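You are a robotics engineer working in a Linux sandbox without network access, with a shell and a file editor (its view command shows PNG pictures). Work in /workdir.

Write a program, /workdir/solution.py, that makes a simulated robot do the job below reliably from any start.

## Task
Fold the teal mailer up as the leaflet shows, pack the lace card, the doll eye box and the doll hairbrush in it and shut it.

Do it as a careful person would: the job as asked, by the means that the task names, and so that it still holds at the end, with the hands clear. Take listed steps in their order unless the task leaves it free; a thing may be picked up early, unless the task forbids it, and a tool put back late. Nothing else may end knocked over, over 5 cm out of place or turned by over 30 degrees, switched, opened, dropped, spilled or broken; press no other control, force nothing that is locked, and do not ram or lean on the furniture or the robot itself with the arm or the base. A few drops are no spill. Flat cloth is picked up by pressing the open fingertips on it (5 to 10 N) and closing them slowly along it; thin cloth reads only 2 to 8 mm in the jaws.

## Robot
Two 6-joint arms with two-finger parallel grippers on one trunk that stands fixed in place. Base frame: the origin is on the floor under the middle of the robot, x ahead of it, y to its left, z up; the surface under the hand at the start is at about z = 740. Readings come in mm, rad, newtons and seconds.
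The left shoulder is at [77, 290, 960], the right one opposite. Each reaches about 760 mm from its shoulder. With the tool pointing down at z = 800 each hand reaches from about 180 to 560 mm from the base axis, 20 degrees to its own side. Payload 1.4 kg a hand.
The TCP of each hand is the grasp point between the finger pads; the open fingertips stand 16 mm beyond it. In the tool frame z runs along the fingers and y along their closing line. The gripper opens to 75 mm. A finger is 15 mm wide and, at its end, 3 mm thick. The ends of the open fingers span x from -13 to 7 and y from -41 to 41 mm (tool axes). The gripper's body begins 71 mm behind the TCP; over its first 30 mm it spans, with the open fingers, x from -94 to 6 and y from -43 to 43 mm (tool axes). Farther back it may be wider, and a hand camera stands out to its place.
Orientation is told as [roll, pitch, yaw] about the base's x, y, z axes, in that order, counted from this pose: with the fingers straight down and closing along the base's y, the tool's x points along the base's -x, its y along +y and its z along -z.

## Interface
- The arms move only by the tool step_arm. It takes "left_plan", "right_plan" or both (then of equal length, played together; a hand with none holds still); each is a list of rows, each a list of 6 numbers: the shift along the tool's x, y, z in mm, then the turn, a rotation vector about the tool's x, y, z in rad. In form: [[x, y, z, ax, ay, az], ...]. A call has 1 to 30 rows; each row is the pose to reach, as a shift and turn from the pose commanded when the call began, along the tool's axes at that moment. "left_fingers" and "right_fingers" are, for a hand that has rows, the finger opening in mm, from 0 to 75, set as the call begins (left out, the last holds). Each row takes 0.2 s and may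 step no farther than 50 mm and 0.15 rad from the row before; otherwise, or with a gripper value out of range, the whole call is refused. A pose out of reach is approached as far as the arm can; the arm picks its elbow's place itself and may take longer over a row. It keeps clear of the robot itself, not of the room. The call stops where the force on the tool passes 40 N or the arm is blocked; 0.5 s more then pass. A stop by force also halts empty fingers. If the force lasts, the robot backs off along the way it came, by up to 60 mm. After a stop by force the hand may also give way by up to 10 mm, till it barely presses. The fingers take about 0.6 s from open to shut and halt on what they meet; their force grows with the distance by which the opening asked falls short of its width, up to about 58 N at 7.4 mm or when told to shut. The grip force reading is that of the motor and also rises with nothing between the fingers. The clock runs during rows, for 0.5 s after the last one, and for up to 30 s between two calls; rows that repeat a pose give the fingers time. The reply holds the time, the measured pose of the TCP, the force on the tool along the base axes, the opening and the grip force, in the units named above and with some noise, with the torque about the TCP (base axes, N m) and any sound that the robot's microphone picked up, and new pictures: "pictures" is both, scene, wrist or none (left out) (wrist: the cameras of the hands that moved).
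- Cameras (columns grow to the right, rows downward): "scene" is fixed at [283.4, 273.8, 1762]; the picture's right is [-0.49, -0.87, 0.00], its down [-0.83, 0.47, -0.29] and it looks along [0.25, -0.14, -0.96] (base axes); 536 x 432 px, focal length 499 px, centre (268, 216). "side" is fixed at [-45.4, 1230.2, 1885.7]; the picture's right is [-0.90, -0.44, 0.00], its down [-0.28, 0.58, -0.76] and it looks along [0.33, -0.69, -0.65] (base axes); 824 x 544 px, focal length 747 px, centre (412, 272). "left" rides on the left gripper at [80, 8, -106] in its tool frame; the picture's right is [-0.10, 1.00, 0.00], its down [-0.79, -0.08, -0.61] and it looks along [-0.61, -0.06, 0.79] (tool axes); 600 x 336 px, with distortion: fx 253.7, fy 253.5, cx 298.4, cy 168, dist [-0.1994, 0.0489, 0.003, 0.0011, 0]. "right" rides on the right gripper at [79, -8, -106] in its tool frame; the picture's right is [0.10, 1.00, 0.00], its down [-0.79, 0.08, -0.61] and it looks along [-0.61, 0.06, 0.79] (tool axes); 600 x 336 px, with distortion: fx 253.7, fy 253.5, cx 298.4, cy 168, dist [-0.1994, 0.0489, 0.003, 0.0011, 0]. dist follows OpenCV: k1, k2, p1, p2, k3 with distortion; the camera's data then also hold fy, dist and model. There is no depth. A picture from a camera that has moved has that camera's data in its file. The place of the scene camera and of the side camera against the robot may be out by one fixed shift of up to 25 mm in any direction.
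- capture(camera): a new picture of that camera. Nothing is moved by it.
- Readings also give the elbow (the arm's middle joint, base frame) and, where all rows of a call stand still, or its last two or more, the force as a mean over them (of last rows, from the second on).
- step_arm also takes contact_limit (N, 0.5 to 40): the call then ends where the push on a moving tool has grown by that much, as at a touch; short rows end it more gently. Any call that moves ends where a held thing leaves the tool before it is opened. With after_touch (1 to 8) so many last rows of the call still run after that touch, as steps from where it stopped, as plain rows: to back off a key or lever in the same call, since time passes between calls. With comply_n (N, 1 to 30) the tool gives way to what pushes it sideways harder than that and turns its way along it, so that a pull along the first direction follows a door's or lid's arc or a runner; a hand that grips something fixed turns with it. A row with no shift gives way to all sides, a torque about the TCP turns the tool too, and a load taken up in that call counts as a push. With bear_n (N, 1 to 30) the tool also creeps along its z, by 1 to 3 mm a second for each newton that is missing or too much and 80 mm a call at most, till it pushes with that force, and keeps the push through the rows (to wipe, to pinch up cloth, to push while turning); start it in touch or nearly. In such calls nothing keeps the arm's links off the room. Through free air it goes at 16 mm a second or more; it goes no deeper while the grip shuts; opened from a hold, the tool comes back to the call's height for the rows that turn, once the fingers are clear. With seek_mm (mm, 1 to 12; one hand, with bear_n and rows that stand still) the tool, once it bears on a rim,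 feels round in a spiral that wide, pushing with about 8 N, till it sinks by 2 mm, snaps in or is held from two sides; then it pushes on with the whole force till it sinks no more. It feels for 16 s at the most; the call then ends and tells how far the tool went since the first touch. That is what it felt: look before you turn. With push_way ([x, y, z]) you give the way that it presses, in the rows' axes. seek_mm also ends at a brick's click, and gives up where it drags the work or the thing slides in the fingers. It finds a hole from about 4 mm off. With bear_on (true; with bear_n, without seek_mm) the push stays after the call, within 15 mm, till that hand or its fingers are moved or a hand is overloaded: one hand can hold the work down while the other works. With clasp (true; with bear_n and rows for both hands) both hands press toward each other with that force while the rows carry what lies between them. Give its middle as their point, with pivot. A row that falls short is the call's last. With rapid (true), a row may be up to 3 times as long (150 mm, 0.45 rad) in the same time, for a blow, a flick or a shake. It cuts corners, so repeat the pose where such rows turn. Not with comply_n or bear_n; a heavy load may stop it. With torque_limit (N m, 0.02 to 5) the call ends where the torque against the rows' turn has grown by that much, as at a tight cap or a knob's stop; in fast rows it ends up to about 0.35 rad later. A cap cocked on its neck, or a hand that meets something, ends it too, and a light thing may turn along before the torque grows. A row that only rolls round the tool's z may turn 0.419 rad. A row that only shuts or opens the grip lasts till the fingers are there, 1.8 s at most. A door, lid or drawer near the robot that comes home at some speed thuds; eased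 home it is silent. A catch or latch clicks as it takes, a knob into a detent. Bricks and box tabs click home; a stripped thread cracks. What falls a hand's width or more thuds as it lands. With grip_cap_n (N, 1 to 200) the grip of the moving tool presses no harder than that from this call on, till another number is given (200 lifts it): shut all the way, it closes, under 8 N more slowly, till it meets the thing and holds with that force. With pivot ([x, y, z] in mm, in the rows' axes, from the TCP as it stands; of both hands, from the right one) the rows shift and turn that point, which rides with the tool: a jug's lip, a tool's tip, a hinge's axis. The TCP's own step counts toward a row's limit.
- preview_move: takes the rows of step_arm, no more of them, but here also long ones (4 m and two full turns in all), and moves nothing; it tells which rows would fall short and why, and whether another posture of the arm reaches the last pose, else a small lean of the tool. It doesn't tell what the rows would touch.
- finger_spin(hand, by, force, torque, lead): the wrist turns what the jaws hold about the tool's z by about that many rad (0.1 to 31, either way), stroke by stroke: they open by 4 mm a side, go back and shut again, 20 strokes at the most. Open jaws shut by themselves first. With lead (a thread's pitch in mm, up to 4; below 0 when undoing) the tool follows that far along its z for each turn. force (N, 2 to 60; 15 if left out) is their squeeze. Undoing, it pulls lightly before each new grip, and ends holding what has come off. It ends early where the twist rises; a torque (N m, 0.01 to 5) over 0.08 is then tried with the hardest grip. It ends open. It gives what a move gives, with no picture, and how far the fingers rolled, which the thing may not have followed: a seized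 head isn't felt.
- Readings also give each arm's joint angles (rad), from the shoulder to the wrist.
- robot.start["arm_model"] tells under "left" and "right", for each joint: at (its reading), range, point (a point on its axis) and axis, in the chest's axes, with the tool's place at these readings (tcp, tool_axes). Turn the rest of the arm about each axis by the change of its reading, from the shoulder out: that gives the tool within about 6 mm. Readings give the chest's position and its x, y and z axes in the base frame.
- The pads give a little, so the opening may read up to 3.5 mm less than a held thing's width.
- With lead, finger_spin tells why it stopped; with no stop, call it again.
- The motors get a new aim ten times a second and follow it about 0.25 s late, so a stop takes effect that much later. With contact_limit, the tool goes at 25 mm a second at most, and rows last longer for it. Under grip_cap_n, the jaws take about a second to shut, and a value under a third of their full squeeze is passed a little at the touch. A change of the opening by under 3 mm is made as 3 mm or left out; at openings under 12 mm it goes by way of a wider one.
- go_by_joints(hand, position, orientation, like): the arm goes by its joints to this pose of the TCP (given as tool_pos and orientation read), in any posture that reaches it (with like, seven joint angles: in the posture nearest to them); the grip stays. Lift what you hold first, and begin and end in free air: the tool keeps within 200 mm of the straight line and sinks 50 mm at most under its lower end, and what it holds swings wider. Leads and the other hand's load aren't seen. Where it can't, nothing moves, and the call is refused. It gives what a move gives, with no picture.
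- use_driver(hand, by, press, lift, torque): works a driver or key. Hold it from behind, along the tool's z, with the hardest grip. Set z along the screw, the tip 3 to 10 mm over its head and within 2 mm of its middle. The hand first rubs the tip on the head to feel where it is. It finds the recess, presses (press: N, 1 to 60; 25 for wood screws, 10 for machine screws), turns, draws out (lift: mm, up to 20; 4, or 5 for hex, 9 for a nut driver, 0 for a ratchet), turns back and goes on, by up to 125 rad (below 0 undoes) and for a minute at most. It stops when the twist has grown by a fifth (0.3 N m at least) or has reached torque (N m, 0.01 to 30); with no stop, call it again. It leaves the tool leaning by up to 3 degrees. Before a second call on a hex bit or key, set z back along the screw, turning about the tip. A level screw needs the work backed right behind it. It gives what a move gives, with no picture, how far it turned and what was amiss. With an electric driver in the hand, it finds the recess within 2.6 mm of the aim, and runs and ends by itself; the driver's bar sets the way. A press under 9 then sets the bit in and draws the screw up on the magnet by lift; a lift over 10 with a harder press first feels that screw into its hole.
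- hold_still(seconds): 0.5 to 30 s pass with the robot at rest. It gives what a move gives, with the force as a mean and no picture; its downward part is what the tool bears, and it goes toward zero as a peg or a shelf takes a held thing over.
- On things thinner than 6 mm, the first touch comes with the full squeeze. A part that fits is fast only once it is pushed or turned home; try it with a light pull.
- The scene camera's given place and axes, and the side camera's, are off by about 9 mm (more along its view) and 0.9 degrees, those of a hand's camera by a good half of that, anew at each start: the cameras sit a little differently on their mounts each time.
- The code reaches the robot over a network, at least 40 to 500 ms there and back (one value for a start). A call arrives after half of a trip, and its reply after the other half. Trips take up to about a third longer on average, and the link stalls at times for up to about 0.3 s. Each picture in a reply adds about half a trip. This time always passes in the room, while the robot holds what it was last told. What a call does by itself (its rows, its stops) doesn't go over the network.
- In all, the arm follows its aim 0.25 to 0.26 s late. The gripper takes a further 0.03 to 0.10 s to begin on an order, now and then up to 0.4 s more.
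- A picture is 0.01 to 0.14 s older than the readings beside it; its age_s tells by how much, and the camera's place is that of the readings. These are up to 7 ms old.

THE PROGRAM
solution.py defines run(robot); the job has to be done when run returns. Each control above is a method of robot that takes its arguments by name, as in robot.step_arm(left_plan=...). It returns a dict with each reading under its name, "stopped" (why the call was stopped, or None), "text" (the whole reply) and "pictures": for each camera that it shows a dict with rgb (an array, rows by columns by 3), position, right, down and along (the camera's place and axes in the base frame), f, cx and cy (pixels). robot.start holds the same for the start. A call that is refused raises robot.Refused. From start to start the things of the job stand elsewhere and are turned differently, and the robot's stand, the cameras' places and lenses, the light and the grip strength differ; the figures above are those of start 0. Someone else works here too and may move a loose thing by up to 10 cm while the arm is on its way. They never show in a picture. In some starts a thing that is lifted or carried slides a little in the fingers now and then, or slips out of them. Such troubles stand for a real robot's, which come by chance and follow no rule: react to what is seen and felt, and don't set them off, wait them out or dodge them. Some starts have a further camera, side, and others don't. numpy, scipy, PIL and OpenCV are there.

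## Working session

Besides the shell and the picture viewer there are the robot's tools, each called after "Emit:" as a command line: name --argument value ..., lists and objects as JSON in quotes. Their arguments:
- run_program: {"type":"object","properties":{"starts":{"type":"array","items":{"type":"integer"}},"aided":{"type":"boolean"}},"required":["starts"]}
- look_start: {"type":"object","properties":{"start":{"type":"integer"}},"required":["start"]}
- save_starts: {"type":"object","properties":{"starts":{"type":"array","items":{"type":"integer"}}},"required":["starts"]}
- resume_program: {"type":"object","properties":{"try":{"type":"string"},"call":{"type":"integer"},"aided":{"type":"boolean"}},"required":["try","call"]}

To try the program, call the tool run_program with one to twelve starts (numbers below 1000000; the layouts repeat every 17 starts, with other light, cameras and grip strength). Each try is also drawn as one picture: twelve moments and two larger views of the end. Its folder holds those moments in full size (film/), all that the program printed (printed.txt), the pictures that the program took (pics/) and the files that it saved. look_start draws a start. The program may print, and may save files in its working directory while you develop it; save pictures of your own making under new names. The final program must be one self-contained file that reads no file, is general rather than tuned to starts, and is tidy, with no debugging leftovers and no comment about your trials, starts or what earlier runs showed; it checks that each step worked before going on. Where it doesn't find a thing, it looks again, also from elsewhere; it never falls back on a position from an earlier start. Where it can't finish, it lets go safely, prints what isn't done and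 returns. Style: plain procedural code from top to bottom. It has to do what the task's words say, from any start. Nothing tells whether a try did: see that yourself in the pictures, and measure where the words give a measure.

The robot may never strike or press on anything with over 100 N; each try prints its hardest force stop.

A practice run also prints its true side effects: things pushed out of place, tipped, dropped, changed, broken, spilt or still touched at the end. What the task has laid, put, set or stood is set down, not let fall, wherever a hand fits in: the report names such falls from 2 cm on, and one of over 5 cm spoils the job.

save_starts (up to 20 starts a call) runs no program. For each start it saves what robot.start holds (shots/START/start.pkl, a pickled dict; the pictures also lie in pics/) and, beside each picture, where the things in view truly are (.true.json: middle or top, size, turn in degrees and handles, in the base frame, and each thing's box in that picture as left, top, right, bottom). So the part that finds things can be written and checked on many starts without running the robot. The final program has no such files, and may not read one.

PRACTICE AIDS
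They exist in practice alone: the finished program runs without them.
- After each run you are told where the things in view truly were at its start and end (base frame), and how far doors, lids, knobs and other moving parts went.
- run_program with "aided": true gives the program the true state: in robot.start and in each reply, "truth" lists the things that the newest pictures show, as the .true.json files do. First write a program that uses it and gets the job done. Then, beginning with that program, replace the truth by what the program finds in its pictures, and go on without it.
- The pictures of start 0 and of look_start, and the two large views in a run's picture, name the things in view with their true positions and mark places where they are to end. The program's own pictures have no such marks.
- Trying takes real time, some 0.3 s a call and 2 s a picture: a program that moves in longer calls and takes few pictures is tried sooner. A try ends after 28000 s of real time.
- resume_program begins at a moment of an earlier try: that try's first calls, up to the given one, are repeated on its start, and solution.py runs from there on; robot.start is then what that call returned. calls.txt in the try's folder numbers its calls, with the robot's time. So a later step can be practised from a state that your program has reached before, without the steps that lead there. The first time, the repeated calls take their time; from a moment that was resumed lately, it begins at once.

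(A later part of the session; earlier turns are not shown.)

Emit:
resume_program --try "runs/129_start1017" --call 871 --aided true

```text
start 1017: the program ran to its end; ended at 1943 s after 116 calls; force stops 0; side effects: none; picture: runs/132_start1017/film.png
truly, at the start (base frame, mm): teal mailer middle [334.0, 241.0, 741.0], turned -64.0 degrees; lace card middle [502.0, -90.0, 748.0], turned -128.0 degrees; teal mailer inside top [338.0, 243.0, 743.0], turned -64.0 degrees; doll eye box middle [297.0, -42.0, 748.0], turned 153.0 degrees; doll hairbrush middle [609.0, 21.0, 748.0], turned -164.0 degrees; pinned hair strip middle [285.0, -496.0, 756.0], turned 0.0 degrees; pinned hair strip middle [341.0, -496.0, 756.0], turned 0.0 degrees; pinned hair strip middle [397.0, -496.0, 756.0], turned 0.0 degrees; teal mailer front wall middle [247.0, 198.0, 741.0], turned to 0.0 degrees (shut 90.0, open 0.0); pinned hair strip middle [453.0, -496.0, 756.0], turned 0.0 degrees; teal mailer left outer wall middle [275.0, 363.0, 741.0], turned to 0.0 degrees (shut 90.0, open 0.0); teal mailer left front ear middle [193.0, 309.0, 741.0], turned to -0.0 degrees (shut 90.0, open 0.0); pinned hair strip middle [285.0, -208.0, 756.0], turned -180.0 degrees; pinned hair strip middle [341.0, -208.0, 756.0], turned -180.0 degrees; teal mailer back wall middle [422.0, 285.0, 741.0], turned to -0.0 degrees (shut 90.0, open 0.0); teal mailer left wall top middle [257.0, 398.0, 741.0], turned to 0.0 degrees (shut 90.0, open 0.0)
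truly, at the end (base frame, mm): teal mailer middle [394.0, 81.0, 741.0], turned -89.0 degrees; lace card middle [398.0, 122.0, 751.0], turned -179.0 degrees; teal mailer inside top [398.0, 81.0, 743.0], turned -89.0 degrees; doll eye box middle [391.0, 33.0, 751.0], turned 0.0 degrees; doll hairbrush middle [388.0, 74.0, 751.0], turned -178.0 degrees; teal mailer right lid wing middle [459.0, -33.0, 875.0], turned to 1.4 degrees (shut 90.0, open 0.0); teal mailer left lid wing middle [446.0, 194.0, 875.0], turned to 21.1 degrees (shut 90.0, open 0.0); teal mailer right wall top middle [395.0, -14.0, 815.0], turned to 87.9 degrees (shut 90.0, open 0.0); teal mailer tuck flap middle [462.0, 82.0, 967.0], turned to -0.9 degrees (shut 90.0, open 0.0); teal mailer left wall top middle [392.0, 176.0, 815.0], turned to 87.5 degrees (shut 90.0, open 0.0); teal mailer right front ear middle [361.0, -15.0, 777.0], turned to 89.5 degrees (shut 90.0, open 0.0); teal mailer right outer wall middle [395.0, -18.0, 778.0], turned to 89.6 degrees (shut 90.0, open 0.0); teal mailer right inner wall middle [395.0, -11.0, 779.0], turned to 91.5 degrees (shut 90.0, open 0.0); teal mailer lid middle [458.0, 82.0, 874.0], turned to -1.5 degrees (shut 90.0, open 0.0); teal mailer left front ear middle [358.0, 175.0, 777.0], turned to 89.5 degrees (shut 90.0, open 0.0); teal mailer right back ear middle [429.0, -14.0, 777.0], turned to 89.5 degrees (shut 90.0, open 0.0)
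truly, parts that move: teal mailer front wall turns from 90 (shut) to 0 (open) degrees: 0 at the start, 0 to 143.5 on the way, 89.4 at the end; teal mailer left outer wall turns from 90 (shut) to 0 (open) degrees: 0 at the start, -2 to 90.4 on the way, 89.6 at the end; teal mailer left front ear turns from 90 (shut) to 0 (open) degrees: -0 at the start, -15.2 to 165.7 on the way, 89.5 at the end; teal mailer back wall turns from 90 (shut) to 0 (open) degrees: -0 at the start, -0.1 to 147.8 on the way, 89.4 at the end; teal mailer left wall top turns from 90 (shut) to 0 (open) degrees: 0 at the start, -0.7 to 90.7 on the way, 87.5 at the end; teal mailer left inner wall turns from 90 (shut) to 0 (open) degrees: 0 at the start, 0 to 136.7 on the way, 92 at the end; teal mailer left back ear turns from 90 (shut) to 0 (open) degrees: 0 at the start, -24.5 to 165 on the way, 89.5 at the end; teal mailer right outer wall turns from 90 (shut) to 0 (open) degrees: -0 at the start, -0.1 to 90.4 on the way, 89.6 at the end
  pick[881] c0.0 p29 t0 w44 card:r75(-2 -6 -1)
pack t1737 (386 75 -0) off -2 -5 -0 s96 front=90/89 back=89/89 LFear=88/90 LBear=87/90 Lwing=21/21 Louter=90/90 Ltop=97/88 Linner=89/92 RFear=85/90 RBear=85/90 Router=90/90 Rtop=92/88 Rinner=90/91 ck 900
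  pick[910] c1.8 p29 t0 w41  box:r74(-4 -4 -1)
pack t1790 (386 74 -0) off -2 -6 -0 s97 Ltop=97/88 ck 926
  find  box:r48(-6 -3 5)  box:s45(14 -273 64)  box:r64(-4 -5 -3)
  pick[942] c0.0 p29 t0 w40  box:r77(-4 -4 -1)
pack t1874 (384 73 1) off -3 -5 -1 s97 Ltop=97/88 ck 961
  pick[968] c0.0 p36 t180 w14 rush:r87(-1 -6 -1)
pack t1940 (391 75 0) off -3 -6 -1 s98 Ltop=98/88 ck 987
real 128 cpu 11 sim 1942.8
```

```bash
cd /workdir; cat src/*.py > solution.py; cp solution.py tmp/final_v3.py; python3 -m pyflakes solution.py 2>/dev/null | head; python3 -c "import ast;ast.parse(open('solution.py').read())"
```

```text
(no output)
```

Emit:
run_program --starts '[1024,1025,1026,1027,1028,1029,1030,1031,1032,1033,1034,1035]'

```text
start 1024: the program ran to its end; ended at 1729 s after 994 calls; force stops 0; side effects: none; picture: runs/133_start1024/film.png
truly, at the start (base frame, mm): teal mailer middle [348.0, 66.0, 741.0], turned -96.0 degrees; lace card middle [428.0, -190.0, 748.0], turned 67.0 degrees; teal mailer inside top [352.0, 66.0, 743.0], turned -96.0 degrees; doll eye box middle [310.0, -267.0, 748.0], turned 141.0 degrees; doll hairbrush middle [561.0, -211.0, 748.0], turned -106.0 degrees; teal mailer right inner wall middle [326.0, -147.0, 741.0], turned to 0.0 degrees (shut 90.0, open 0.0); teal mailer right wall top middle [330.0, -108.0, 741.0], turned to 0.0 degrees (shut 90.0, open 0.0); teal mailer front wall middle [251.0, 77.0, 741.0], turned to 0.0 degrees (shut 90.0, open 0.0); teal mailer right outer wall middle [334.0, -68.0, 741.0], turned to 0.0 degrees (shut 90.0, open 0.0); teal mailer right front ear middle [239.0, -45.0, 741.0], turned to -0.0 degrees (shut 90.0, open 0.0); teal mailer right back ear middle [431.0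, -66.0, 741.0], turned to 0.0 degrees (shut 90.0, open 0.0); pinned hair strip middle [335.0, -408.0, 756.0], turned 180.0 degrees; pinned hair strip middle [391.0, -408.0, 756.0], turned -180.0 degrees; teal mailer left front ear middle [265.0, 199.0, 741.0], turned to -0.0 degrees (shut 90.0, open 0.0); teal mailer back wall middle [446.0, 56.0, 741.0], turned to -0.0 degrees (shut 90.0, open 0.0); pinned hair strip middle [447.0, -408.0, 756.0], turned -180.0 degrees
truly, at the end (base frame, mm): teal mailer middle [393.0, 87.0, 741.0], turned -97.0 degrees; lace card middle [402.0, 127.0, 751.0], turned -5.0 degrees; teal mailer inside top [396.0, 87.0, 743.0], turned -97.0 degrees; doll hairbrush middle [386.0, 83.0, 751.0], turned 173.0 degrees; teal mailer right wall top middle [382.0, -8.0, 815.0], turned to 88.8 degrees (shut 90.0, open 0.0); teal mailer left wall top middle [403.0, 182.0, 815.0], turned to 89.2 degrees (shut 90.0, open 0.0); teal mailer right lid wing middle [384.0, 2.0, 785.0], turned to 92.9 degrees (shut 90.0, open 0.0); teal mailer right outer wall middle [381.0, -11.0, 778.0], turned to 89.6 degrees (shut 90.0, open 0.0); teal mailer right front ear middle [348.0, -4.0, 777.0], turned to 89.6 degrees (shut 90.0, open 0.0); teal mailer right inner wall middle [382.0, -4.0, 779.0], turned to 90.6 degrees (shut 90.0, open 0.0); teal mailer left front ear middle [369.0, 185.0, 777.0], turned to 89.5 degrees (shut 90.0, open 0.0); teal mailer left lid wing middle [404.0, 172.0, 785.0], turned to 93.4 degrees (shut 90.0, open 0.0); teal mailer right back ear middle [415.0, -11.0, 776.0], turned to 89.6 degrees (shut 90.0, open 0.0); teal mailer left outer wall middle [404.0, 185.0, 778.0], turned to 89.6 degrees (shut 90.0, open 0.0); teal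 mailer left inner wall middle [403.0, 178.0, 779.0], turned to 90.3 degrees (shut 90.0, open 0.0); teal mailer left back ear middle [436.0, 178.0, 776.0], turned to 89.6 degrees (shut 90.0, open 0.0)
truly, parts that move: teal mailer right inner wall turns from 90 (shut) to 0 (open) degrees: 0 at the start, 0 to 138.7 on the way, 90.6 at the end; teal mailer right wall top turns from 90 (shut) to 0 (open) degrees: 0 at the start, -0.5 to 91.5 on the way, 88.8 at the end; teal mailer front wall turns from 90 (shut) to 0 (open) degrees: 0 at the start, 0 to 143.1 on the way, 89.4 at the end; teal mailer right outer wall turns from 90 (shut) to 0 (open) degrees: 0 at the start, -0.1 to 90.4 on the way, 89.6 at the end; teal mailer right front ear turns from 90 (shut) to 0 (open) degrees: -0 at the start, -17.7 to 166.2 on the way, 89.6 at the end; teal mailer right back ear turns from 90 (shut) to 0 (open) degrees: 0 at the start, -24.1 to 163.8 on the way, 89.6 at the end; teal mailer left front ear turns from 90 (shut) to 0 (open) degrees: -0 at the start, -14.3 to 164.3 on the way, 89.5 at the end; teal mailer back wall turns from 90 (shut) to 0 (open) degrees: -0 at the start, -0.1 to 147.7 on the way, 90.8 at the end

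start 1025: the program ran to its end; ended at 1779 s after 1063 calls; force stops 0; side effects: none; picture: runs/133_start1025/film.png
truly, at the start (base frame, mm): teal mailer middle [386.0, 19.0, 741.0], turned -92.0 degrees; lace card middle [515.0, -240.0, 748.0], turned 31.0 degrees; teal mailer inside top [390.0, 19.0, 743.0], turned -92.0 degrees; doll eye box middle [673.0, -175.0, 748.0], turned -64.0 degrees; doll hairbrush middle [595.0, -211.0, 748.0], turned -94.0 degrees; teal mailer front wall middle [288.0, 23.0, 741.0], turned to 0.0 degrees (shut 90.0, open 0.0); teal mailer left front ear middle [293.0, 145.0, 741.0], turned to -0.0 degrees (shut 90.0, open 0.0); teal mailer left outer wall middle [391.0, 154.0, 741.0], turned to 0.0 degrees (shut 90.0, open 0.0); teal mailer right front ear middle [285.0, -100.0, 741.0], turned to -0.0 degrees (shut 90.0, open 0.0); teal mailer right inner wall middle [378.0, -195.0, 741.0], turned to 0.0 degrees (shut 90.0, open 0.0); teal mailer right wall top middle [379.0, -156.0, 741.0], turned to 0.0 degrees (shut 90.0, open 0.0); pinned hair strip middle [335.0, -358.0, 756.0], turned 180.0 degrees; teal mailer left wall top middle [392.0, 194.0, 741.0], turned to 0.0 degrees (shut 90.0, open 0.0); teal mailer right outer wall middle [381.0, -116.0, 741.0], turned to -0.0 degrees (shut 90.0, open 0.0); pinned hair strip middle [391.0, -358.0, 756.0], turned -180.0 degrees; teal mailer left inner wall middle [393.0, 233.0, 741.0], turned to 0.0 degrees (shut 90.0, open 0.0)
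truly, at the end (base frame, mm): teal mailer middle [398.0, 78.0, 741.0], turned -98.0 degrees; lace card middle [407.0, 118.0, 751.0], turned -9.0 degrees; teal mailer inside top [402.0, 77.0, 743.0], turned -98.0 degrees; doll eye box middle [389.0, 31.0, 751.0], turned 173.0 degrees; doll hairbrush middle [392.0, 73.0, 751.0], turned 171.0 degrees; teal mailer right wall top middle [385.0, -16.0, 815.0], turned to 89.1 degrees (shut 90.0, open 0.0); teal mailer left wall top middle [412.0, 172.0, 815.0], turned to 89.1 degrees (shut 90.0, open 0.0); teal mailer left front ear middle [378.0, 177.0, 777.0], turned to 89.5 degrees (shut 90.0, open 0.0); teal mailer right lid wing middle [387.0, -9.0, 785.0], turned to 89.2 degrees (shut 90.0, open 0.0); teal mailer right outer wall middle [384.0, -20.0, 778.0], turned to 89.6 degrees (shut 90.0, open 0.0); teal mailer left lid wing middle [411.0, 162.0, 785.0], turned to 93.6 degrees (shut 90.0, open 0.0); teal mailer right inner wall middle [385.0, -13.0, 779.0], turned to 90.3 degrees (shut 90.0, open 0.0); teal mailer left outer wall middle [412.0, 175.0, 778.0], turned to 89.6 degrees (shut 90.0, open 0.0); teal mailer right front ear middle [351.0, -11.0, 777.0], turned to 89.5 degrees (shut 90.0, open 0.0); teal mailer left inner wall middle [411.0, 168.0, 779.0], turned to 90.4 degrees (shut 90.0, open 0.0); teal mailer right back ear middle [418.0, -21.0, 776.0], turned to 89.6 degrees (shut 90.0, open 0.0)
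truly, parts that move: teal mailer front wall turns from 90 (shut) to 0 (open) degrees: 0 at the start, 0 to 143.1 on the way, 89.4 at the end; teal mailer left front ear turns from 90 (shut) to 0 (open) degrees: -0 at the start, -14.5 to 170.4 on the way, 89.5 at the end; teal mailer left outer wall turns from 90 (shut) to 0 (open) degrees: 0 at the start, -3 to 91.9 on the way, 89.6 at the end; teal mailer right front ear turns from 90 (shut) to 0 (open) degrees: -0 at the start, -15.3 to 165.3 on the way, 89.5 at the end; teal mailer right inner wall turns from 90 (shut) to 0 (open) degrees: 0 at the start, 0 to 136.4 on the way, 90.3 at the end; teal mailer right wall top turns from 90 (shut) to 0 (open) degrees: 0 at the start, -1.1 to 91.2 on the way, 89.1 at the end; teal mailer left wall top turns from 90 (shut) to 0 (open) degrees: 0 at the start, -0.7 to 91.5 on the way, 89.1 at the end; teal mailer right outer wall turns from 90 (shut) to 0 (open) degrees: -0 at the start, -0.1 to 90.4 on the way, 89.6 at the end

start 1026: the program ran to its end; ended at 2147 s after 1089 calls; force stops 0; side effects: none; picture: runs/133_start1026/film.png
truly, at the start (base frame, mm): teal mailer middle [356.0, 173.0, 741.0], turned -100.0 degrees; lace card middle [530.0, -49.0, 748.0], turned 79.0 degrees; teal mailer inside top [360.0, 172.0, 743.0], turned -100.0 degrees; doll eye box middle [437.0, -75.0, 748.0], turned -10.0 degrees; doll hairbrush middle [514.0, -160.0, 748.0], turned 29.0 degrees; teal mailer front wall middle [260.0, 190.0, 741.0], turned to 0.0 degrees (shut 90.0, open 0.0); teal mailer right front ear middle [239.0, 69.0, 741.0], turned to -0.0 degrees (shut 90.0, open 0.0); teal mailer right outer wall middle [332.0, 40.0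, 741.0], turned to -0.0 degrees (shut 90.0, open 0.0); pinned hair strip middle [285.0, -546.0, 756.0], turned 0.0 degrees; teal mailer right wall top middle [325.0, 1.0, 741.0], turned to 0.0 degrees (shut 90.0, open 0.0); teal mailer back wall middle [452.0, 156.0, 741.0], turned to -0.0 degrees (shut 90.0, open 0.0); pinned hair strip middle [341.0, -546.0, 756.0], turned 0.0 degrees; teal mailer right back ear middle [429.0, 35.0, 741.0], turned to 0.0 degrees (shut 90.0, open 0.0); teal mailer left front ear middle [282.0, 311.0, 741.0], turned to -0.0 degrees (shut 90.0, open 0.0); teal mailer left outer wall middle [380.0, 306.0, 741.0], turned to 0.0 degrees (shut 90.0, open 0.0); teal mailer right inner wall middle [318.0, -38.0, 741.0], turned to 0.0 degrees (shut 90.0, open 0.0)
truly, at the end (base frame, mm): teal mailer middle [400.0, 85.0, 741.0], turned -97.0 degrees; lace card middle [408.0, 127.0, 751.0], turned -8.0 degrees; teal mailer inside top [404.0, 85.0, 743.0], turned -97.0 degrees; doll eye box middle [391.0, 38.0, 751.0], turned -8.0 degrees; doll hairbrush middle [402.0, 82.0, 751.0], turned -8.0 degrees; teal mailer right wall top middle [388.0, -9.0, 815.0], turned to 89.5 degrees (shut 90.0, open 0.0); teal mailer left wall top middle [412.0, 180.0, 815.0], turned to 89.6 degrees (shut 90.0, open 0.0); teal mailer right lid wing middle [390.0, 0.0, 785.0], turned to 92.8 degrees (shut 90.0, open 0.0); teal mailer right outer wall middle [387.0, -12.0, 778.0], turned to 89.6 degrees (shut 90.0, open 0.0); teal mailer left front ear middle [378.0, 184.0, 777.0], turned to 89.5 degrees (shut 90.0, open 0.0); teal mailer right inner wall middle [388.0, -5.0, 779.0], turned to 89.9 degrees (shut 90.0, open 0.0); teal mailer right front ear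 middle [354.0, -4.0, 777.0], turned to 89.5 degrees (shut 90.0, open 0.0); teal mailer left lid wing middle [412.0, 170.0, 785.0], turned to 94.1 degrees (shut 90.0, open 0.0); teal mailer left outer wall middle [413.0, 183.0, 778.0], turned to 89.6 degrees (shut 90.0, open 0.0); teal mailer left inner wall middle [412.0, 176.0, 779.0], turned to 89.8 degrees (shut 90.0, open 0.0); teal mailer right back ear middle [421.0, -13.0, 776.0], turned to 89.6 degrees (shut 90.0, open 0.0)
truly, parts that move: teal mailer front wall turns from 90 (shut) to 0 (open) degrees: 0 at the start, 0 to 143.5 on the way, 89.4 at the end; teal mailer right front ear turns from 90 (shut) to 0 (open) degrees: -0 at the start, -17.9 to 164.7 on the way, 89.5 at the end; teal mailer right outer wall turns from 90 (shut) to 0 (open) degrees: -0 at the start, -0.1 to 90.4 on the way, 89.6 at the end; teal mailer right wall top turns from 90 (shut) to 0 (open) degrees: 0 at the start, -1.7 to 91.4 on the way, 89.5 at the end; teal mailer back wall turns from 90 (shut) to 0 (open) degrees: -0 at the start, -0.1 to 146.8 on the way, 91 at the end; teal mailer right back ear turns from 90 (shut) to 0 (open) degrees: 0 at the start, -21.9 to 164 on the way, 89.6 at the end; teal mailer left front ear turns from 90 (shut) to 0 (open) degrees: -0 at the start, -14.7 to 168.2 on the way, 89.5 at the end; teal mailer left outer wall turns from 90 (shut) to 0 (open) degrees: 0 at the start, -4.1 to 90.4 on the way, 89.6 at the end
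Backing off: stopped in row 8 (right hand): the held thing left the tool; the commanded pose is now the measured one

start 1027: the program ran to its end; ended at 2052 s after 1152 calls; force stops 0; side effects: none; picture: runs/133_start1027/film.png
truly, at the start (base frame, mm): teal mailer middle [402.0, 214.0, 741.0], turned -94.0 degrees; lace card middle [416.0, -129.0, 748.0], turned 164.0 degrees; teal mailer inside top [406.0, 214.0, 743.0], turned -94.0 degrees; doll eye box middle [659.0, 10.0, 748.0], turned 60.0 degrees; doll hairbrush middle [569.0, -65.0, 748.0], turned -63.0 degrees; pinned hair strip middle [335.0, -258.0, 756.0], turned 180.0 degrees; teal mailer right inner wall middle [387.0, 0.0, 741.0], turned to 0.0 degrees (shut 90.0, open 0.0); pinned hair strip middle [391.0, -258.0, 756.0], turned -180.0 degrees; teal mailer right wall top middle [390.0, 39.0, 741.0], turned to 0.0 degrees (shut 90.0, open 0.0); pinned hair strip middle [447.0, -258.0, 756.0], turned -180.0 degrees; teal mailer front wall middle [304.0, 220.0, 741.0], turned to 0.0 degrees (shut 90.0, open 0.0); teal mailer right outer wall middle [393.0, 79.0, 741.0], turned to -0.0 degrees (shut 90.0, open 0.0); teal mailer right front ear middle [297.0, 98.0, 741.0], turned to -0.0 degrees (shut 90.0, open 0.0); pinned hair strip middle [503.0, -258.0, 756.0], turned -180.0 degrees; teal mailer left front ear middle [313.0, 342.0, 741.0], turned to -0.0 degrees (shut 90.0, open 0.0); teal mailer left outer wall middle [410.0, 349.0, 741.0], turned to 0.0 degrees (shut 90.0, open 0.0)
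truly, at the end (base frame, mm): teal mailer middle [410.0, 83.0, 741.0], turned -97.0 degrees; lace card middle [421.0, 124.0, 751.0], turned 173.0 degrees; teal mailer inside top [414.0, 82.0, 743.0], turned -97.0 degrees; doll eye box middle [411.0, 36.0, 751.0], turned -10.0 degrees; doll hairbrush middle [409.0, 79.0, 751.0], turned 173.0 degrees; teal mailer right wall top middle [398.0, -12.0, 815.0], turned to 89.3 degrees (shut 90.0, open 0.0); teal mailer left wall top middle [421.0, 177.0, 815.0], turned to 89.1 degrees (shut 90.0, open 0.0); teal mailer right lid wing middle [401.0, -3.0, 785.0], turned to 90.5 degrees (shut 90.0, open 0.0); teal mailer left front ear middle [387.0, 182.0, 777.0], turned to 89.5 degrees (shut 90.0, open 0.0); teal mailer right outer wall middle [398.0, -15.0, 778.0], turned to 89.6 degrees (shut 90.0, open 0.0); teal mailer right inner wall middle [399.0, -8.0, 779.0], turned to 90.1 degrees (shut 90.0, open 0.0); teal mailer right front ear middle [364.0, -7.0, 777.0], turned to 89.5 degrees (shut 90.0, open 0.0); teal mailer left lid wing middle [421.0, 167.0, 785.0], turned to 93.8 degrees (shut 90.0, open 0.0); teal mailer left outer wall middle [422.0, 181.0, 778.0], turned to 89.6 degrees (shut 90.0, open 0.0); teal mailer left inner wall middle [421.0, 174.0, 779.0], turned to 90.3 degrees (shut 90.0, open 0.0); teal mailer right back ear middle [431.0, -15.0, 776.0], turned to 89.6 degrees (shut 90.0, open 0.0)
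truly, parts that move: teal mailer right inner wall turns from 90 (shut) to 0 (open) degrees: 0 at the start, 0 to 136.2 on the way, 90.1 at the end; teal mailer right wall top turns from 90 (shut) to 0 (open) degrees: 0 at the start, -2.7 to 90.8 on the way, 89.3 at the end; teal mailer front wall turns from 90 (shut) to 0 (open) degrees: 0 at the start, 0 to 143.2 on the way, 89.4 at the end; teal mailer right outer wall turns from 90 (shut) to 0 (open) degrees: -0 at the start, -0.1 to 90.4 on the way, 89.6 at the end; teal mailer right front ear turns from 90 (shut) to 0 (open) degrees: -0 at the start, -16.1 to 165.2 on the way, 89.5 at the end; teal mailer left front ear turns from 90 (shut) to 0 (open) degrees: -0 at the start, -15.9 to 165.1 on the way, 89.5 at the end; teal mailer left outer wall turns from 90 (shut) to 0 (open) degrees: 0 at the start, -2.5 to 92.3 on the way, 89.6 at the end; teal mailer left inner wall turns from 90 (shut) to 0 (open) degrees: 0 at the start, 0 to 136.9 on the way, 90.3 at the end

start 1028: the program ran to its end; ended at 1890 s after 1131 calls; force stops 0; side effects: none; picture: runs/133_start1028/film.png
truly, at the start (base frame, mm): teal mailer middle [358.0, 182.0, 741.0], turned -101.0 degrees; lace card middle [587.0, -33.0, 748.0], turned 124.0 degrees; teal mailer inside top [362.0, 181.0, 743.0], turned -101.0 degrees; doll eye box middle [625.0, -129.0, 748.0], turned -101.0 degrees; doll hairbrush middle [439.0, -142.0, 748.0], turned 34.0 degrees; teal mailer right inner wall middle [316.0, -28.0, 741.0], turned to 0.0 degrees (shut 90.0, open 0.0); teal mailer back wall middle [454.0, 163.0, 741.0], turned to -0.0 degrees (shut 90.0, open 0.0); teal mailer right wall top middle [324.0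, 10.0, 741.0], turned to 0.0 degrees (shut 90.0, open 0.0); teal mailer left outer wall middle [385.0, 314.0, 741.0], turned to 0.0 degrees (shut 90.0, open 0.0); teal mailer front wall middle [262.0, 201.0, 741.0], turned to 0.0 degrees (shut 90.0, open 0.0); teal mailer left back ear middle [477.0, 283.0, 741.0], turned to 0.0 degrees (shut 90.0, open 0.0); pinned hair strip middle [335.0, -258.0, 756.0], turned 180.0 degrees; teal mailer left front ear middle [287.0, 321.0, 741.0], turned to -0.0 degrees (shut 90.0, open 0.0); teal mailer right outer wall middle [332.0, 50.0, 741.0], turned to 0.0 degrees (shut 90.0, open 0.0); teal mailer left wall top middle [392.0, 353.0, 741.0], turned to 0.0 degrees (shut 90.0, open 0.0); pinned hair strip middle [391.0, -258.0, 756.0], turned -180.0 degrees
truly, at the end (base frame, mm): teal mailer middle [396.0, 75.0, 741.0], turned -97.0 degrees; lace card middle [404.0, 117.0, 751.0], turned 173.0 degrees; teal mailer inside top [400.0, 75.0, 743.0], turned -97.0 degrees; doll eye box middle [387.0, 29.0, 751.0], turned 172.0 degrees; doll hairbrush middle [396.0, 71.0, 751.0], turned -8.0 degrees; teal mailer right wall top middle [384.0, -19.0, 815.0], turned to 88.8 degrees (shut 90.0, open 0.0); teal mailer left wall top middle [408.0, 170.0, 815.0], turned to 89.2 degrees (shut 90.0, open 0.0); teal mailer right lid wing middle [387.0, -11.0, 785.0], turned to 91.8 degrees (shut 90.0, open 0.0); teal mailer left front ear middle [374.0, 174.0, 777.0], turned to 89.5 degrees (shut 90.0, open 0.0); teal mailer right outer wall middle [384.0, -23.0, 778.0], turned to 89.6 degrees (shut 90.0, open 0.0); teal mailer left lid wing middle [408.0, 159.0, 785.0], turned to 94.0 degrees (shut 90.0, open 0.0); teal mailer right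 front ear middle [351.0, -15.0, 777.0], turned to 89.5 degrees (shut 90.0, open 0.0); teal mailer right inner wall middle [385.0, -16.0, 779.0], turned to 90.7 degrees (shut 90.0, open 0.0); teal mailer left outer wall middle [408.0, 173.0, 778.0], turned to 89.6 degrees (shut 90.0, open 0.0); teal mailer left inner wall middle [407.0, 166.0, 779.0], turned to 90.2 degrees (shut 90.0, open 0.0); teal mailer right back ear middle [417.0, -23.0, 776.0], turned to 89.6 degrees (shut 90.0, open 0.0)
truly, parts that move: teal mailer right inner wall turns from 90 (shut) to 0 (open) degrees: 0 at the start, 0 to 135.1 on the way, 90.7 at the end; teal mailer back wall turns from 90 (shut) to 0 (open) degrees: -0 at the start, -0.1 to 143.7 on the way, 90.9 at the end; teal mailer right wall top turns from 90 (shut) to 0 (open) degrees: 0 at the start, -1.2 to 90.1 on the way, 88.8 at the end; teal mailer left outer wall turns from 90 (shut) to 0 (open) degrees: 0 at the start, -2.6 to 90.4 on the way, 89.6 at the end; teal mailer front wall turns from 90 (shut) to 0 (open) degrees: 0 at the start, 0 to 143.4 on the way, 89.4 at the end; teal mailer left back ear turns from 90 (shut) to 0 (open) degrees: 0 at the start, -15.4 to 168.8 on the way, 89.6 at the end; teal mailer left front ear turns from 90 (shut) to 0 (open) degrees: -0 at the start, -13.9 to 165.2 on the way, 89.5 at the end; teal mailer right outer wall turns from 90 (shut) to 0 (open) degrees: 0 at the start, -0.1 to 90.4 on the way, 89.6 at the end

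start 1029: the program ran to its end; ended at 2149 s after 1086 calls; force stops 0; side effects: none; picture: runs/133_start1029/film.png
truly, at the start (base frame, mm): teal mailer middle [433.0, 156.0, 741.0], turned -84.0 degrees; lace card middle [368.0, -194.0, 748.0], turned -175.0 degrees; teal mailer inside top [437.0, 157.0, 743.0], turned -84.0 degrees; doll eye box middle [521.0, -173.0, 748.0], turned -14.0 degrees; doll hairbrush middle [681.0, -121.0, 748.0], turned -73.0 degrees; teal mailer front wall middle [336.0, 146.0, 741.0], turned to 0.0 degrees (shut 90.0, open 0.0); teal mailer right front ear middle [350.0, 24.0, 741.0], turned to -0.0 degrees (shut 90.0, open 0.0); pinned hair strip middle [385.0, -308.0, 756.0], turned 180.0 degrees; pinned hair strip middle [441.0, -308.0, 756.0], turned -180.0 degrees; teal mailer left front ear middle [324.0, 268.0, 741.0], turned to -0.0 degrees (shut 90.0, open 0.0); teal mailer right inner wall middle [456.0, -56.0, 741.0], turned to 0.0 degrees (shut 90.0, open 0.0); teal mailer right outer wall middle [448.0, 22.0, 741.0], turned to -0.0 degrees (shut 90.0, open 0.0); pinned hair strip middle [497.0, -308.0, 756.0], turned -180.0 degrees; teal mailer right wall top middle [452.0, -17.0, 741.0], turned to 0.0 degrees (shut 90.0, open 0.0); teal mailer left outer wall middle [419.0, 291.0, 741.0], turned to 0.0 degrees (shut 90.0, open 0.0); teal mailer back wall middle [531.0, 167.0, 741.0], turned to -0.0 degrees (shut 90.0, open 0.0)
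truly, at the end (base frame, mm): teal mailer middle [408.0, 79.0, 741.0], turned -99.0 degrees; lace card middle [414.0, 120.0, 751.0], turned 171.0 degrees; teal mailer inside top [412.0, 79.0, 743.0], turned -99.0 degrees; doll eye box middle [397.0, 31.0, 751.0], turned -12.0 degrees; doll hairbrush middle [406.0, 76.0, 751.0], turned 171.0 degrees; teal mailer right wall top middle [392.0, -15.0, 815.0], turned to 89.3 degrees (shut 90.0, open 0.0); teal mailer left wall top middle [423.0, 173.0, 815.0], turned to 88.5 degrees (shut 90.0, open 0.0); teal mailer right lid wing middle [395.0, -6.0, 785.0], turned to 91.7 degrees (shut 90.0, open 0.0); teal mailer left front ear middle [389.0, 179.0, 777.0], turned to 89.5 degrees (shut 90.0, open 0.0); teal mailer right outer wall middle [392.0, -18.0, 778.0], turned to 89.6 degrees (shut 90.0, open 0.0); teal mailer right inner wall middle [393.0, -11.0, 779.0], turned to 90.1 degrees (shut 90.0, open 0.0); teal mailer right front ear middle [359.0, -9.0, 777.0], turned to 89.6 degrees (shut 90.0, open 0.0); teal mailer left lid wing middle [423.0, 162.0, 785.0], turned to 95.3 degrees (shut 90.0, open 0.0); teal mailer left outer wall middle [423.0, 176.0, 778.0], turned to 89.6 degrees (shut 90.0, open 0.0); teal mailer left inner wall middle [422.0, 169.0, 779.0], turned to 91.0 degrees (shut 90.0, open 0.0); teal mailer right back ear middle [425.0, -20.0, 776.0], turned to 89.6 degrees (shut 90.0, open 0.0)
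truly, parts that move: teal mailer front wall turns from 90 (shut) to 0 (open) degrees: 0 at the start, 0 to 142 on the way, 89.5 at the end; teal mailer right front ear turns from 90 (shut) to 0 (open) degrees: -0 at the start, -13.5 to 168.1 on the way, 89.6 at the end; teal mailer left front ear turns from 90 (shut) to 0 (open) degrees: -0 at the start, -13.5 to 169.5 on the way, 89.5 at the end; teal mailer right inner wall turns from 90 (shut) to 0 (open) degrees: 0 at the start, 0 to 134.4 on the way, 90.1 at the end; teal mailer right outer wall turns from 90 (shut) to 0 (open) degrees: -0 at the start, -0.1 to 90.4 on the way, 89.6 at the end; teal mailer right wall top turns from 90 (shut) to 0 (open) degrees: 0 at the start, -1.8 to 91.2 on the way, 89.3 at the end; teal mailer left outer wall turns from 90 (shut) to 0 (open) degrees: 0 at the start, -5 to 90.5 on the way, 89.6 at the end; teal mailer back wall turns from 90 (shut) to 0 (open) degrees: -0 at the start, -0.1 to 146.6 on the way, 90.7 at the end
Backing off: the fingers have lost what they held

start 1030: the program ran to its end; ended at 1739 s after 1045 calls; force stops 0; side effects: none; picture: runs/133_start1030/film.png
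truly, at the start (base frame, mm): teal mailer middle [412.0, 214.0, 741.0], turned -70.0 degrees; lace card middle [327.0, -19.0, 748.0], turned -27.0 degrees; teal mailer inside top [416.0, 215.0, 743.0], turned -70.0 degrees; doll eye box middle [539.0, -99.0, 748.0], turned 94.0 degrees; doll hairbrush middle [607.0, -44.0, 748.0], turned -100.0 degrees; pinned hair strip middle [335.0, -496.0, 756.0], turned 0.0 degrees; pinned hair strip middle [391.0, -496.0, 756.0], turned 0.0 degrees; pinned hair strip middle [447.0, -496.0, 756.0], turned 0.0 degrees; teal mailer front wall middle [321.0, 180.0, 741.0], turned to 0.0 degrees (shut 90.0, open 0.0); pinned hair strip middle [503.0, -496.0, 756.0], turned 0.0 degrees; teal mailer right front ear middle [365.0, 65.0, 741.0], turned to -0.0 degrees (shut 90.0, open 0.0); teal mailer left front ear middle [279.0, 295.0, 741.0], turned to -0.0 degrees (shut 90.0, open 0.0); teal mailer right outer wall middle [460.0, 87.0, 741.0], turned to -0.0 degrees (shut 90.0, open 0.0); teal mailer left outer wall middle [365.0, 340.0, 741.0], turned to 0.0 degrees (shut 90.0, open 0.0); teal mailer back wall middle [504.0, 248.0, 741.0], turned to -0.0 degrees (shut 90.0, open 0.0); pinned hair strip middle [559.0, -496.0, 756.0], turned 0.0 degrees
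truly, at the end (base frame, mm): teal mailer middle [400.0, 84.0, 741.0], turned -97.0 degrees; lace card middle [405.0, 123.0, 751.0], turned 174.0 degrees; teal mailer inside top [404.0, 83.0, 743.0], turned -97.0 degrees; doll hairbrush middle [395.0, 78.0, 751.0], turned 173.0 degrees; teal mailer right wall top middle [389.0, -11.0, 815.0], turned to 89.1 degrees (shut 90.0, open 0.0); teal mailer left wall top middle [411.0, 178.0, 815.0], turned to 89.1 degrees (shut 90.0, open 0.0); teal mailer right lid wing middle [391.0, -3.0, 785.0], turned to 90.9 degrees (shut 90.0, open 0.0); teal mailer right outer wall middle [388.0, -14.0, 778.0], turned to 89.6 degrees (shut 90.0, open 0.0); teal mailer left front ear middle [377.0, 182.0, 777.0], turned to 89.5 degrees (shut 90.0, open 0.0); teal mailer right front ear middle [355.0, -7.0, 777.0], turned to 89.6 degrees (shut 90.0, open 0.0); teal mailer right inner wall middle [389.0, -7.0, 779.0], turned to 90.3 degrees (shut 90.0, open 0.0); teal mailer left lid wing middle [411.0, 169.0, 785.0], turned to 90.9 degrees (shut 90.0, open 0.0); teal mailer left outer wall middle [411.0, 181.0, 778.0], turned to 89.6 degrees (shut 90.0, open 0.0); teal mailer left inner wall middle [411.0, 174.0, 779.0], turned to 90.4 degrees (shut 90.0, open 0.0); teal mailer right back ear middle [422.0, -15.0, 776.0], turned to 89.6 degrees (shut 90.0, open 0.0); teal mailer left back ear middle [444.0, 174.0, 776.0], turned to 89.6 degrees (shut 90.0, open 0.0)
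truly, parts that move: teal mailer front wall turns from 90 (shut) to 0 (open) degrees: 0 at the start, 0 to 143.1 on the way, 89.5 at the end; teal mailer right front ear turns from 90 (shut) to 0 (open) degrees: -0 at the start, -16.9 to 165 on the way, 89.6 at the end; teal mailer left front ear turns from 90 (shut) to 0 (open) degrees: -0 at the start, -13.8 to 167.1 on the way, 89.5 at the end; teal mailer right outer wall turns from 90 (shut) to 0 (open) degrees: -0 at the start, -0.1 to 90.4 on the way, 89.6 at the end; teal mailer left outer wall turns from 90 (shut) to 0 (open) degrees: 0 at the start, -4.4 to 90.3 on the way, 89.6 at the end; teal mailer back wall turns from 90 (shut) to 0 (open) degrees: -0 at the start, -0.1 to 146.8 on the way, 90.8 at the end; teal mailer left inner wall turns from 90 (shut) to 0 (open) degrees: 0 at the start, 0 to 136.4 on the way, 90.4 at the end; teal mailer left wall top turns from 90 (shut) to 0 (open) degrees: 0 at the start, -0.5 to 91.1 on the way, 89.1 at the end

start 1031: the program ran to its end; ended at 1838 s after 1049 calls; force stops 0; side effects: none; picture: runs/133_start1031/film.png
truly, at the start (base frame, mm): teal mailer middle [431.0, 143.0, 741.0], turned -113.0 degrees; lace card middle [478.0, -139.0, 748.0], turned -8.0 degrees; teal mailer inside top [434.0, 141.0, 743.0], turned -113.0 degrees; doll eye box middle [678.0, -121.0, 748.0], turned 117.0 degrees; doll hairbrush middle [604.0, -234.0, 748.0], turned -163.0 degrees; pinned hair strip middle [385.0, -308.0, 756.0], turned 180.0 degrees; pinned hair strip middle [441.0, -308.0, 756.0], turned -180.0 degrees; pinned hair strip middle [497.0, -308.0, 756.0], turned -180.0 degrees; teal mailer right inner wall middle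 [346.0, -54.0, 741.0], turned to 0.0 degrees (shut 90.0, open 0.0); pinned hair strip middle [553.0, -308.0, 756.0], turned -180.0 degrees; teal mailer front wall middle [341.0, 182.0, 741.0], turned to 0.0 degrees (shut 90.0, open 0.0); teal mailer right front ear middle [293.0, 69.0, 741.0], turned to -0.0 degrees (shut 90.0, open 0.0); teal mailer right wall top middle [361.0, -18.0, 741.0], turned to 0.0 degrees (shut 90.0, open 0.0); teal mailer right back ear middle [471.0, -8.0, 741.0], turned to 0.0 degrees (shut 90.0, open 0.0); pinned hair strip middle [609.0, -308.0, 756.0], turned -180.0 degrees; teal mailer right outer wall middle [377.0, 19.0, 741.0], turned to -0.0 degrees (shut 90.0, open 0.0)
truly, at the end (base frame, mm): teal mailer middle [404.0, 81.0, 741.0], turned -97.0 degrees; lace card middle [411.0, 120.0, 751.0], turned -7.0 degrees; teal mailer inside top [408.0, 81.0, 743.0], turned -97.0 degrees; doll eye box middle [393.0, 34.0, 751.0], turned -7.0 degrees; doll hairbrush middle [400.0, 76.0, 751.0], turned 173.0 degrees; teal mailer right wall top middle [393.0, -14.0, 815.0], turned to 89.4 degrees (shut 90.0, open 0.0); teal mailer left wall top middle [415.0, 176.0, 815.0], turned to 89.7 degrees (shut 90.0, open 0.0); teal mailer right lid wing middle [395.0, -5.0, 785.0], turned to 90.3 degrees (shut 90.0, open 0.0); teal mailer left front ear middle [381.0, 179.0, 777.0], turned to 89.5 degrees (shut 90.0, open 0.0); teal mailer right outer wall middle [393.0, -17.0, 778.0], turned to 89.6 degrees (shut 90.0, open 0.0); teal mailer left lid wing middle [415.0, 165.0, 785.0], turned to 94.4 degrees (shut 90.0, open 0.0); teal mailer right front ear middle [359.0, -9.0, 777.0], turned to 89.5 degrees (shut 90.0, open 0.0); teal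 mailer right inner wall middle [393.0, -10.0, 779.0], turned to 90.1 degrees (shut 90.0, open 0.0); teal mailer left outer wall middle [416.0, 179.0, 778.0], turned to 89.6 degrees (shut 90.0, open 0.0); teal mailer left inner wall middle [415.0, 172.0, 779.0], turned to 89.7 degrees (shut 90.0, open 0.0); teal mailer right back ear middle [426.0, -17.0, 776.0], turned to 89.6 degrees (shut 90.0, open 0.0)
truly, parts that move: teal mailer right inner wall turns from 90 (shut) to 0 (open) degrees: 0 at the start, -0.1 to 136.5 on the way, 90.1 at the end; teal mailer front wall turns from 90 (shut) to 0 (open) degrees: 0 at the start, 0 to 143.5 on the way, 89.4 at the end; teal mailer right front ear turns from 90 (shut) to 0 (open) degrees: -0 at the start, -17.9 to 167.1 on the way, 89.5 at the end; teal mailer right wall top turns from 90 (shut) to 0 (open) degrees: 0 at the start, -1.6 to 91.3 on the way, 89.4 at the end; teal mailer right back ear turns from 90 (shut) to 0 (open) degrees: 0 at the start, -18.3 to 162.2 on the way, 89.6 at the end; teal mailer right outer wall turns from 90 (shut) to 0 (open) degrees: -0 at the start, -0.1 to 90.4 on the way, 89.6 at the end; teal mailer right lid wing turns from 90 (shut) to 0 (open) degrees: 0 at the start, 0 to 163.7 on the way, 90.3 at the end; teal mailer left front ear turns from 90 (shut) to 0 (open) degrees: -0 at the start, -15.5 to 168.3 on the way, 89.5 at the end
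Backing off: the left hand cannot reach [554. 291. 809.]

start 1032: the program ran to its end; ended at 1829 s after 1048 calls; force stops 0; side effects: none; picture: runs/133_start1032/film.png
truly, at the start (base frame, mm): teal mailer middle [407.0, 8.0, 741.0], turned -77.0 degrees; lace card middle [377.0, -324.0, 748.0], turned 111.0 degrees; teal mailer inside top [411.0, 9.0, 743.0], turned -77.0 degrees; doll eye box middle [564.0, -299.0, 748.0], turned 157.0 degrees; doll hairbrush middle [640.0, -166.0, 748.0], turned -87.0 degrees; teal mailer left front ear middle [285.0, 106.0, 741.0], turned to -0.0 degrees (shut 90.0, open 0.0); teal mailer front wall middle [312.0, -14.0, 741.0], turned to 0.0 degrees (shut 90.0, open 0.0); teal mailer left outer wall middle [376.0, 140.0, 741.0], turned to 0.0 degrees (shut 90.0, open 0.0); teal mailer left wall top middle [367.0, 178.0, 741.0], turned to 0.0 degrees (shut 90.0, open 0.0); teal mailer left inner wall middle [359.0, 217.0, 741.0], turned to 0.0 degrees (shut 90.0, open 0.0); teal mailer right front ear middle [340.0, -133.0, 741.0], turned to -0.0 degrees (shut 90.0, open 0.0); teal mailer left back ear middle [473.0, 149.0, 741.0], turned to 0.0 degrees (shut 90.0, open 0.0); teal mailer back wall middle [502.0, 30.0, 741.0], turned to -0.0 degrees (shut 90.0, open 0.0); teal mailer right outer wall middle [437.0, -124.0, 741.0], turned to -0.0 degrees (shut 90.0, open 0.0); teal mailer right wall top middle [446.0, -162.0, 741.0], turned to 0.0 degrees (shut 90.0, open 0.0); teal mailer right inner wall middle [455.0, -201.0, 741.0], turned to 0.0 degrees (shut 90.0, open 0.0)
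truly, at the end (base frame, mm): teal mailer middle [399.0, 84.0, 741.0], turned -97.0 degrees; lace card middle [404.0, 125.0, 751.0], turned 172.0 degrees; teal mailer inside top [403.0, 83.0, 743.0], turned -97.0 degrees; doll eye box middle [393.0, 37.0, 751.0], turned 172.0 degrees; doll hairbrush middle [398.0, 79.0, 751.0], turned 173.0 degrees; teal mailer right wall top middle [387.0, -11.0, 815.0], turned to 89.3 degrees (shut 90.0, open 0.0); teal mailer left wall top middle [411.0, 178.0, 815.0], turned to 89.1 degrees (shut 90.0, open 0.0); teal mailer right lid wing middle [389.0, -2.0, 785.0], turned to 90.7 degrees (shut 90.0, open 0.0); teal mailer left front ear middle [377.0, 183.0, 777.0], turned to 89.5 degrees (shut 90.0, open 0.0); teal mailer right outer wall middle [387.0, -14.0, 778.0], turned to 89.6 degrees (shut 90.0, open 0.0); teal mailer left lid wing middle [411.0, 168.0, 785.0], turned to 94.2 degrees (shut 90.0, open 0.0); teal mailer right front ear middle [353.0, -6.0, 777.0], turned to 89.5 degrees (shut 90.0, open 0.0); teal mailer right inner wall middle [387.0, -7.0, 779.0], turned to 90.2 degrees (shut 90.0, open 0.0); teal mailer left outer wall middle [412.0, 182.0, 778.0], turned to 89.6 degrees (shut 90.0, open 0.0); teal mailer left inner wall middle [411.0, 174.0, 779.0], turned to 90.4 degrees (shut 90.0, open 0.0); teal mailer right back ear middle [420.0, -15.0, 776.0], turned to 89.6 degrees (shut 90.0, open 0.0)
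truly, parts that move: teal mailer left front ear turns from 90 (shut) to 0 (open) degrees: -0 at the start, -14.6 to 171.9 on the way, 89.5 at the end; teal mailer front wall turns from 90 (shut) to 0 (open) degrees: 0 at the start, 0 to 142.9 on the way, 89.4 at the end; teal mailer left outer wall turns from 90 (shut) to 0 (open) degrees: 0 at the start, -5.3 to 91.1 on the way, 89.6 at the end; teal mailer left wall top turns from 90 (shut) to 0 (open) degrees: 0 at the start, -0.7 to 90.9 on the way, 89.1 at the end; teal mailer left inner wall turns from 90 (shut) to 0 (open) degrees: 0 at the start, 0 to 136.9 on the way, 90.4 at the end; teal mailer right front ear turns from 90 (shut) to 0 (open) degrees: -0 at the start, -15.2 to 167.4 on the way, 89.5 at the end; teal mailer left back ear turns from 90 (shut) to 0 (open) degrees: 0 at the start, -21 to 163 on the way, 89.6 at the end; teal mailer back wall turns from 90 (shut) to 0 (open) degrees: -0 at the start, -0.1 to 146.3 on the way, 90.9 at the end
Backing off: stopped in row 7 (right hand): the held thing left the tool; the commanded pose is now the measured one

start 1033: the program ran to its end; ended at 2016 s after 1158 calls; force stops 1, the hardest at 40 N; side effects: none; picture: runs/133_start1033/film.png
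truly, at the start (base frame, mm): teal mailer middle [378.0, 228.0, 741.0], turned -120.0 degrees; lace card middle [400.0, -86.0, 748.0], turned -155.0 degrees; teal mailer inside top [381.0, 226.0, 743.0], turned -120.0 degrees; doll eye box middle [277.0, -79.0, 748.0], turned 139.0 degrees; doll hairbrush middle [546.0, -107.0, 748.0], turned -177.0 degrees; teal mailer front wall middle [293.0, 277.0, 741.0], turned to 0.0 degrees (shut 90.0, open 0.0); pinned hair strip middle [341.0, -208.0, 756.0], turned -180.0 degrees; pinned hair strip middle [285.0, -208.0, 756.0], turned -180.0 degrees; teal mailer right outer wall middle [311.0, 111.0, 741.0], turned to -0.0 degrees (shut 90.0, open 0.0); teal mailer right front ear middle [233.0, 170.0, 741.0], turned to -0.0 degrees (shut 90.0, open 0.0); teal mailer right inner wall middle [271.0, 42.0, 741.0], turned to 0.0 degrees (shut 90.0, open 0.0); pinned hair strip middle [397.0, -208.0, 756.0], turned -180.0 degrees; teal mailer back wall middle [463.0, 179.0, 741.0], turned to -0.0 degrees (shut 90.0, open 0.0); teal mailer right wall top middle [291.0, 76.0, 741.0], turned to 0.0 degrees (shut 90.0, open 0.0); teal mailer right back ear middle [401.0, 74.0, 741.0], turned to 0.0 degrees (shut 90.0, open 0.0); pinned hair strip middle [453.0, -208.0, 756.0], turned -180.0 degrees
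truly, at the end (base frame, mm): teal mailer middle [393.0, 79.0, 741.0], turned -98.0 degrees; lace card middle [397.0, 119.0, 751.0], turned 173.0 degrees; teal mailer inside top [397.0, 79.0, 743.0], turned -98.0 degrees; doll eye box middle [385.0, 36.0, 751.0], turned -8.0 degrees; doll hairbrush middle [387.0, 77.0, 751.0], turned 173.0 degrees; teal mailer right wall top middle [380.0, -15.0, 815.0], turned to 88.3 degrees (shut 90.0, open 0.0); teal mailer left wall top middle [405.0, 174.0, 815.0], turned to 88.1 degrees (shut 90.0, open 0.0); teal mailer right lid wing middle [383.0, -7.0, 785.0], turned to 89.8 degrees (shut 90.0, open 0.0); teal mailer right outer wall middle [380.0, -18.0, 778.0], turned to 89.6 degrees (shut 90.0, open 0.0); teal mailer left front ear middle [371.0, 178.0, 777.0], turned to 89.5 degrees (shut 90.0, open 0.0); teal mailer right inner wall middle [381.0, -11.0, 779.0], turned to 91.2 degrees (shut 90.0, open 0.0); teal mailer right front ear middle [346.0, -11.0, 777.0], turned to 89.6 degrees (shut 90.0, open 0.0); teal mailer left lid wing middle [405.0, 164.0, 785.0], turned to 92.2 degrees (shut 90.0, open 0.0); teal mailer left outer wall middle [406.0, 177.0, 778.0], turned to 89.6 degrees (shut 90.0, open 0.0); teal mailer left inner wall middle [405.0, 170.0, 779.0], turned to 91.3 degrees (shut 90.0, open 0.0); teal mailer right back ear middle [413.0, -19.0, 776.0], turned to 89.6 degrees (shut 90.0, open 0.0)
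truly, parts that move: teal mailer front wall turns from 90 (shut) to 0 (open) degrees: 0 at the start, 0 to 143.5 on the way, 89.4 at the end; teal mailer right outer wall turns from 90 (shut) to 0 (open) degrees: -0 at the start, -0.1 to 90.4 on the way, 89.6 at the end; teal mailer right front ear turns from 90 (shut) to 0 (open) degrees: -0 at the start, -17.8 to 164.5 on the way, 89.6 at the end; teal mailer right inner wall turns from 90 (shut) to 0 (open) degrees: 0 at the start, 0 to 131.7 on the way, 91.2 at the end; teal mailer back wall turns from 90 (shut) to 0 (open) degrees: -0 at the start, -0.1 to 147.6 on the way, 90.9 at the end; teal mailer right wall top turns from 90 (shut) to 0 (open) degrees: 0 at the start, -1 to 90.1 on the way, 88.3 at the end; teal mailer right back ear turns from 90 (shut) to 0 (open) degrees: 0 at the start, -17.6 to 163.5 on the way, 89.6 at the end; teal mailer right lid wing turns from 90 (shut) to 0 (open) degrees: 0 at the start, 0 to 161.8 on the way, 89.8 at the end

start 1034: the program ran to its end; ended at 2063 s after 1109 calls; force stops 0; side effects: none; picture: runs/133_start1034/film.png
truly, at the start (base frame, mm): teal mailer middle [334.0, 241.0, 741.0], turned -64.0 degrees; lace card middle [502.0, -90.0, 748.0], turned -128.0 degrees; teal mailer inside top [338.0, 243.0, 743.0], turned -64.0 degrees; doll eye box middle [297.0, -42.0, 748.0], turned 153.0 degrees; doll hairbrush middle [609.0, 21.0, 748.0], turned -164.0 degrees; pinned hair strip middle [285.0, -496.0, 756.0], turned 0.0 degrees; pinned hair strip middle [341.0, -496.0, 756.0], turned 0.0 degrees; teal mailer front wall middle [247.0, 198.0, 741.0], turned to 0.0 degrees (shut 90.0, open 0.0); pinned hair strip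 middle [397.0, -496.0, 756.0], turned 0.0 degrees; teal mailer right outer wall middle [394.0, 120.0, 741.0], turned to -0.0 degrees (shut 90.0, open 0.0); teal mailer back wall middle [422.0, 285.0, 741.0], turned to -0.0 degrees (shut 90.0, open 0.0); teal mailer right front ear middle [302.0, 89.0, 741.0], turned to -0.0 degrees (shut 90.0, open 0.0); teal mailer right back ear middle [475.0, 174.0, 741.0], turned to 0.0 degrees (shut 90.0, open 0.0); teal mailer right wall top middle [411.0, 84.0, 741.0], turned to 0.0 degrees (shut 90.0, open 0.0); pinned hair strip middle [453.0, -496.0, 756.0], turned 0.0 degrees; teal mailer left outer wall middle [275.0, 363.0, 741.0], turned to 0.0 degrees (shut 90.0, open 0.0)
truly, at the end (base frame, mm): teal mailer middle [397.0, 88.0, 741.0], turned -96.0 degrees; lace card middle [405.0, 132.0, 751.0], turned 174.0 degrees; teal mailer inside top [401.0, 88.0, 743.0], turned -96.0 degrees; doll eye box middle [388.0, 41.0, 751.0], turned -6.0 degrees; doll hairbrush middle [392.0, 85.0, 751.0], turned 174.0 degrees; teal mailer right wall top middle [386.0, -6.0, 815.0], turned to 89.0 degrees (shut 90.0, open 0.0); teal mailer left wall top middle [407.0, 183.0, 815.0], turned to 88.5 degrees (shut 90.0, open 0.0); teal mailer left front ear middle [373.0, 187.0, 777.0], turned to 89.5 degrees (shut 90.0, open 0.0); teal mailer right lid wing middle [389.0, 3.0, 785.0], turned to 93.4 degrees (shut 90.0, open 0.0); teal mailer right outer wall middle [386.0, -10.0, 778.0], turned to 89.6 degrees (shut 90.0, open 0.0); teal mailer left lid wing middle [407.0, 173.0, 785.0], turned to 94.1 degrees (shut 90.0, open 0.0); teal mailer right inner wall middle [387.0, -2.0, 779.0], turned to 90.4 degrees (shut 90.0, open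 0.0); teal mailer right front ear middle [352.0, -3.0, 777.0], turned to 89.5 degrees (shut 90.0, open 0.0); teal mailer left outer wall middle [407.0, 186.0, 778.0], turned to 89.6 degrees (shut 90.0, open 0.0); teal mailer left inner wall middle [406.0, 179.0, 779.0], turned to 91.0 degrees (shut 90.0, open 0.0); teal mailer right back ear middle [419.0, -10.0, 776.0], turned to 89.6 degrees (shut 90.0, open 0.0)
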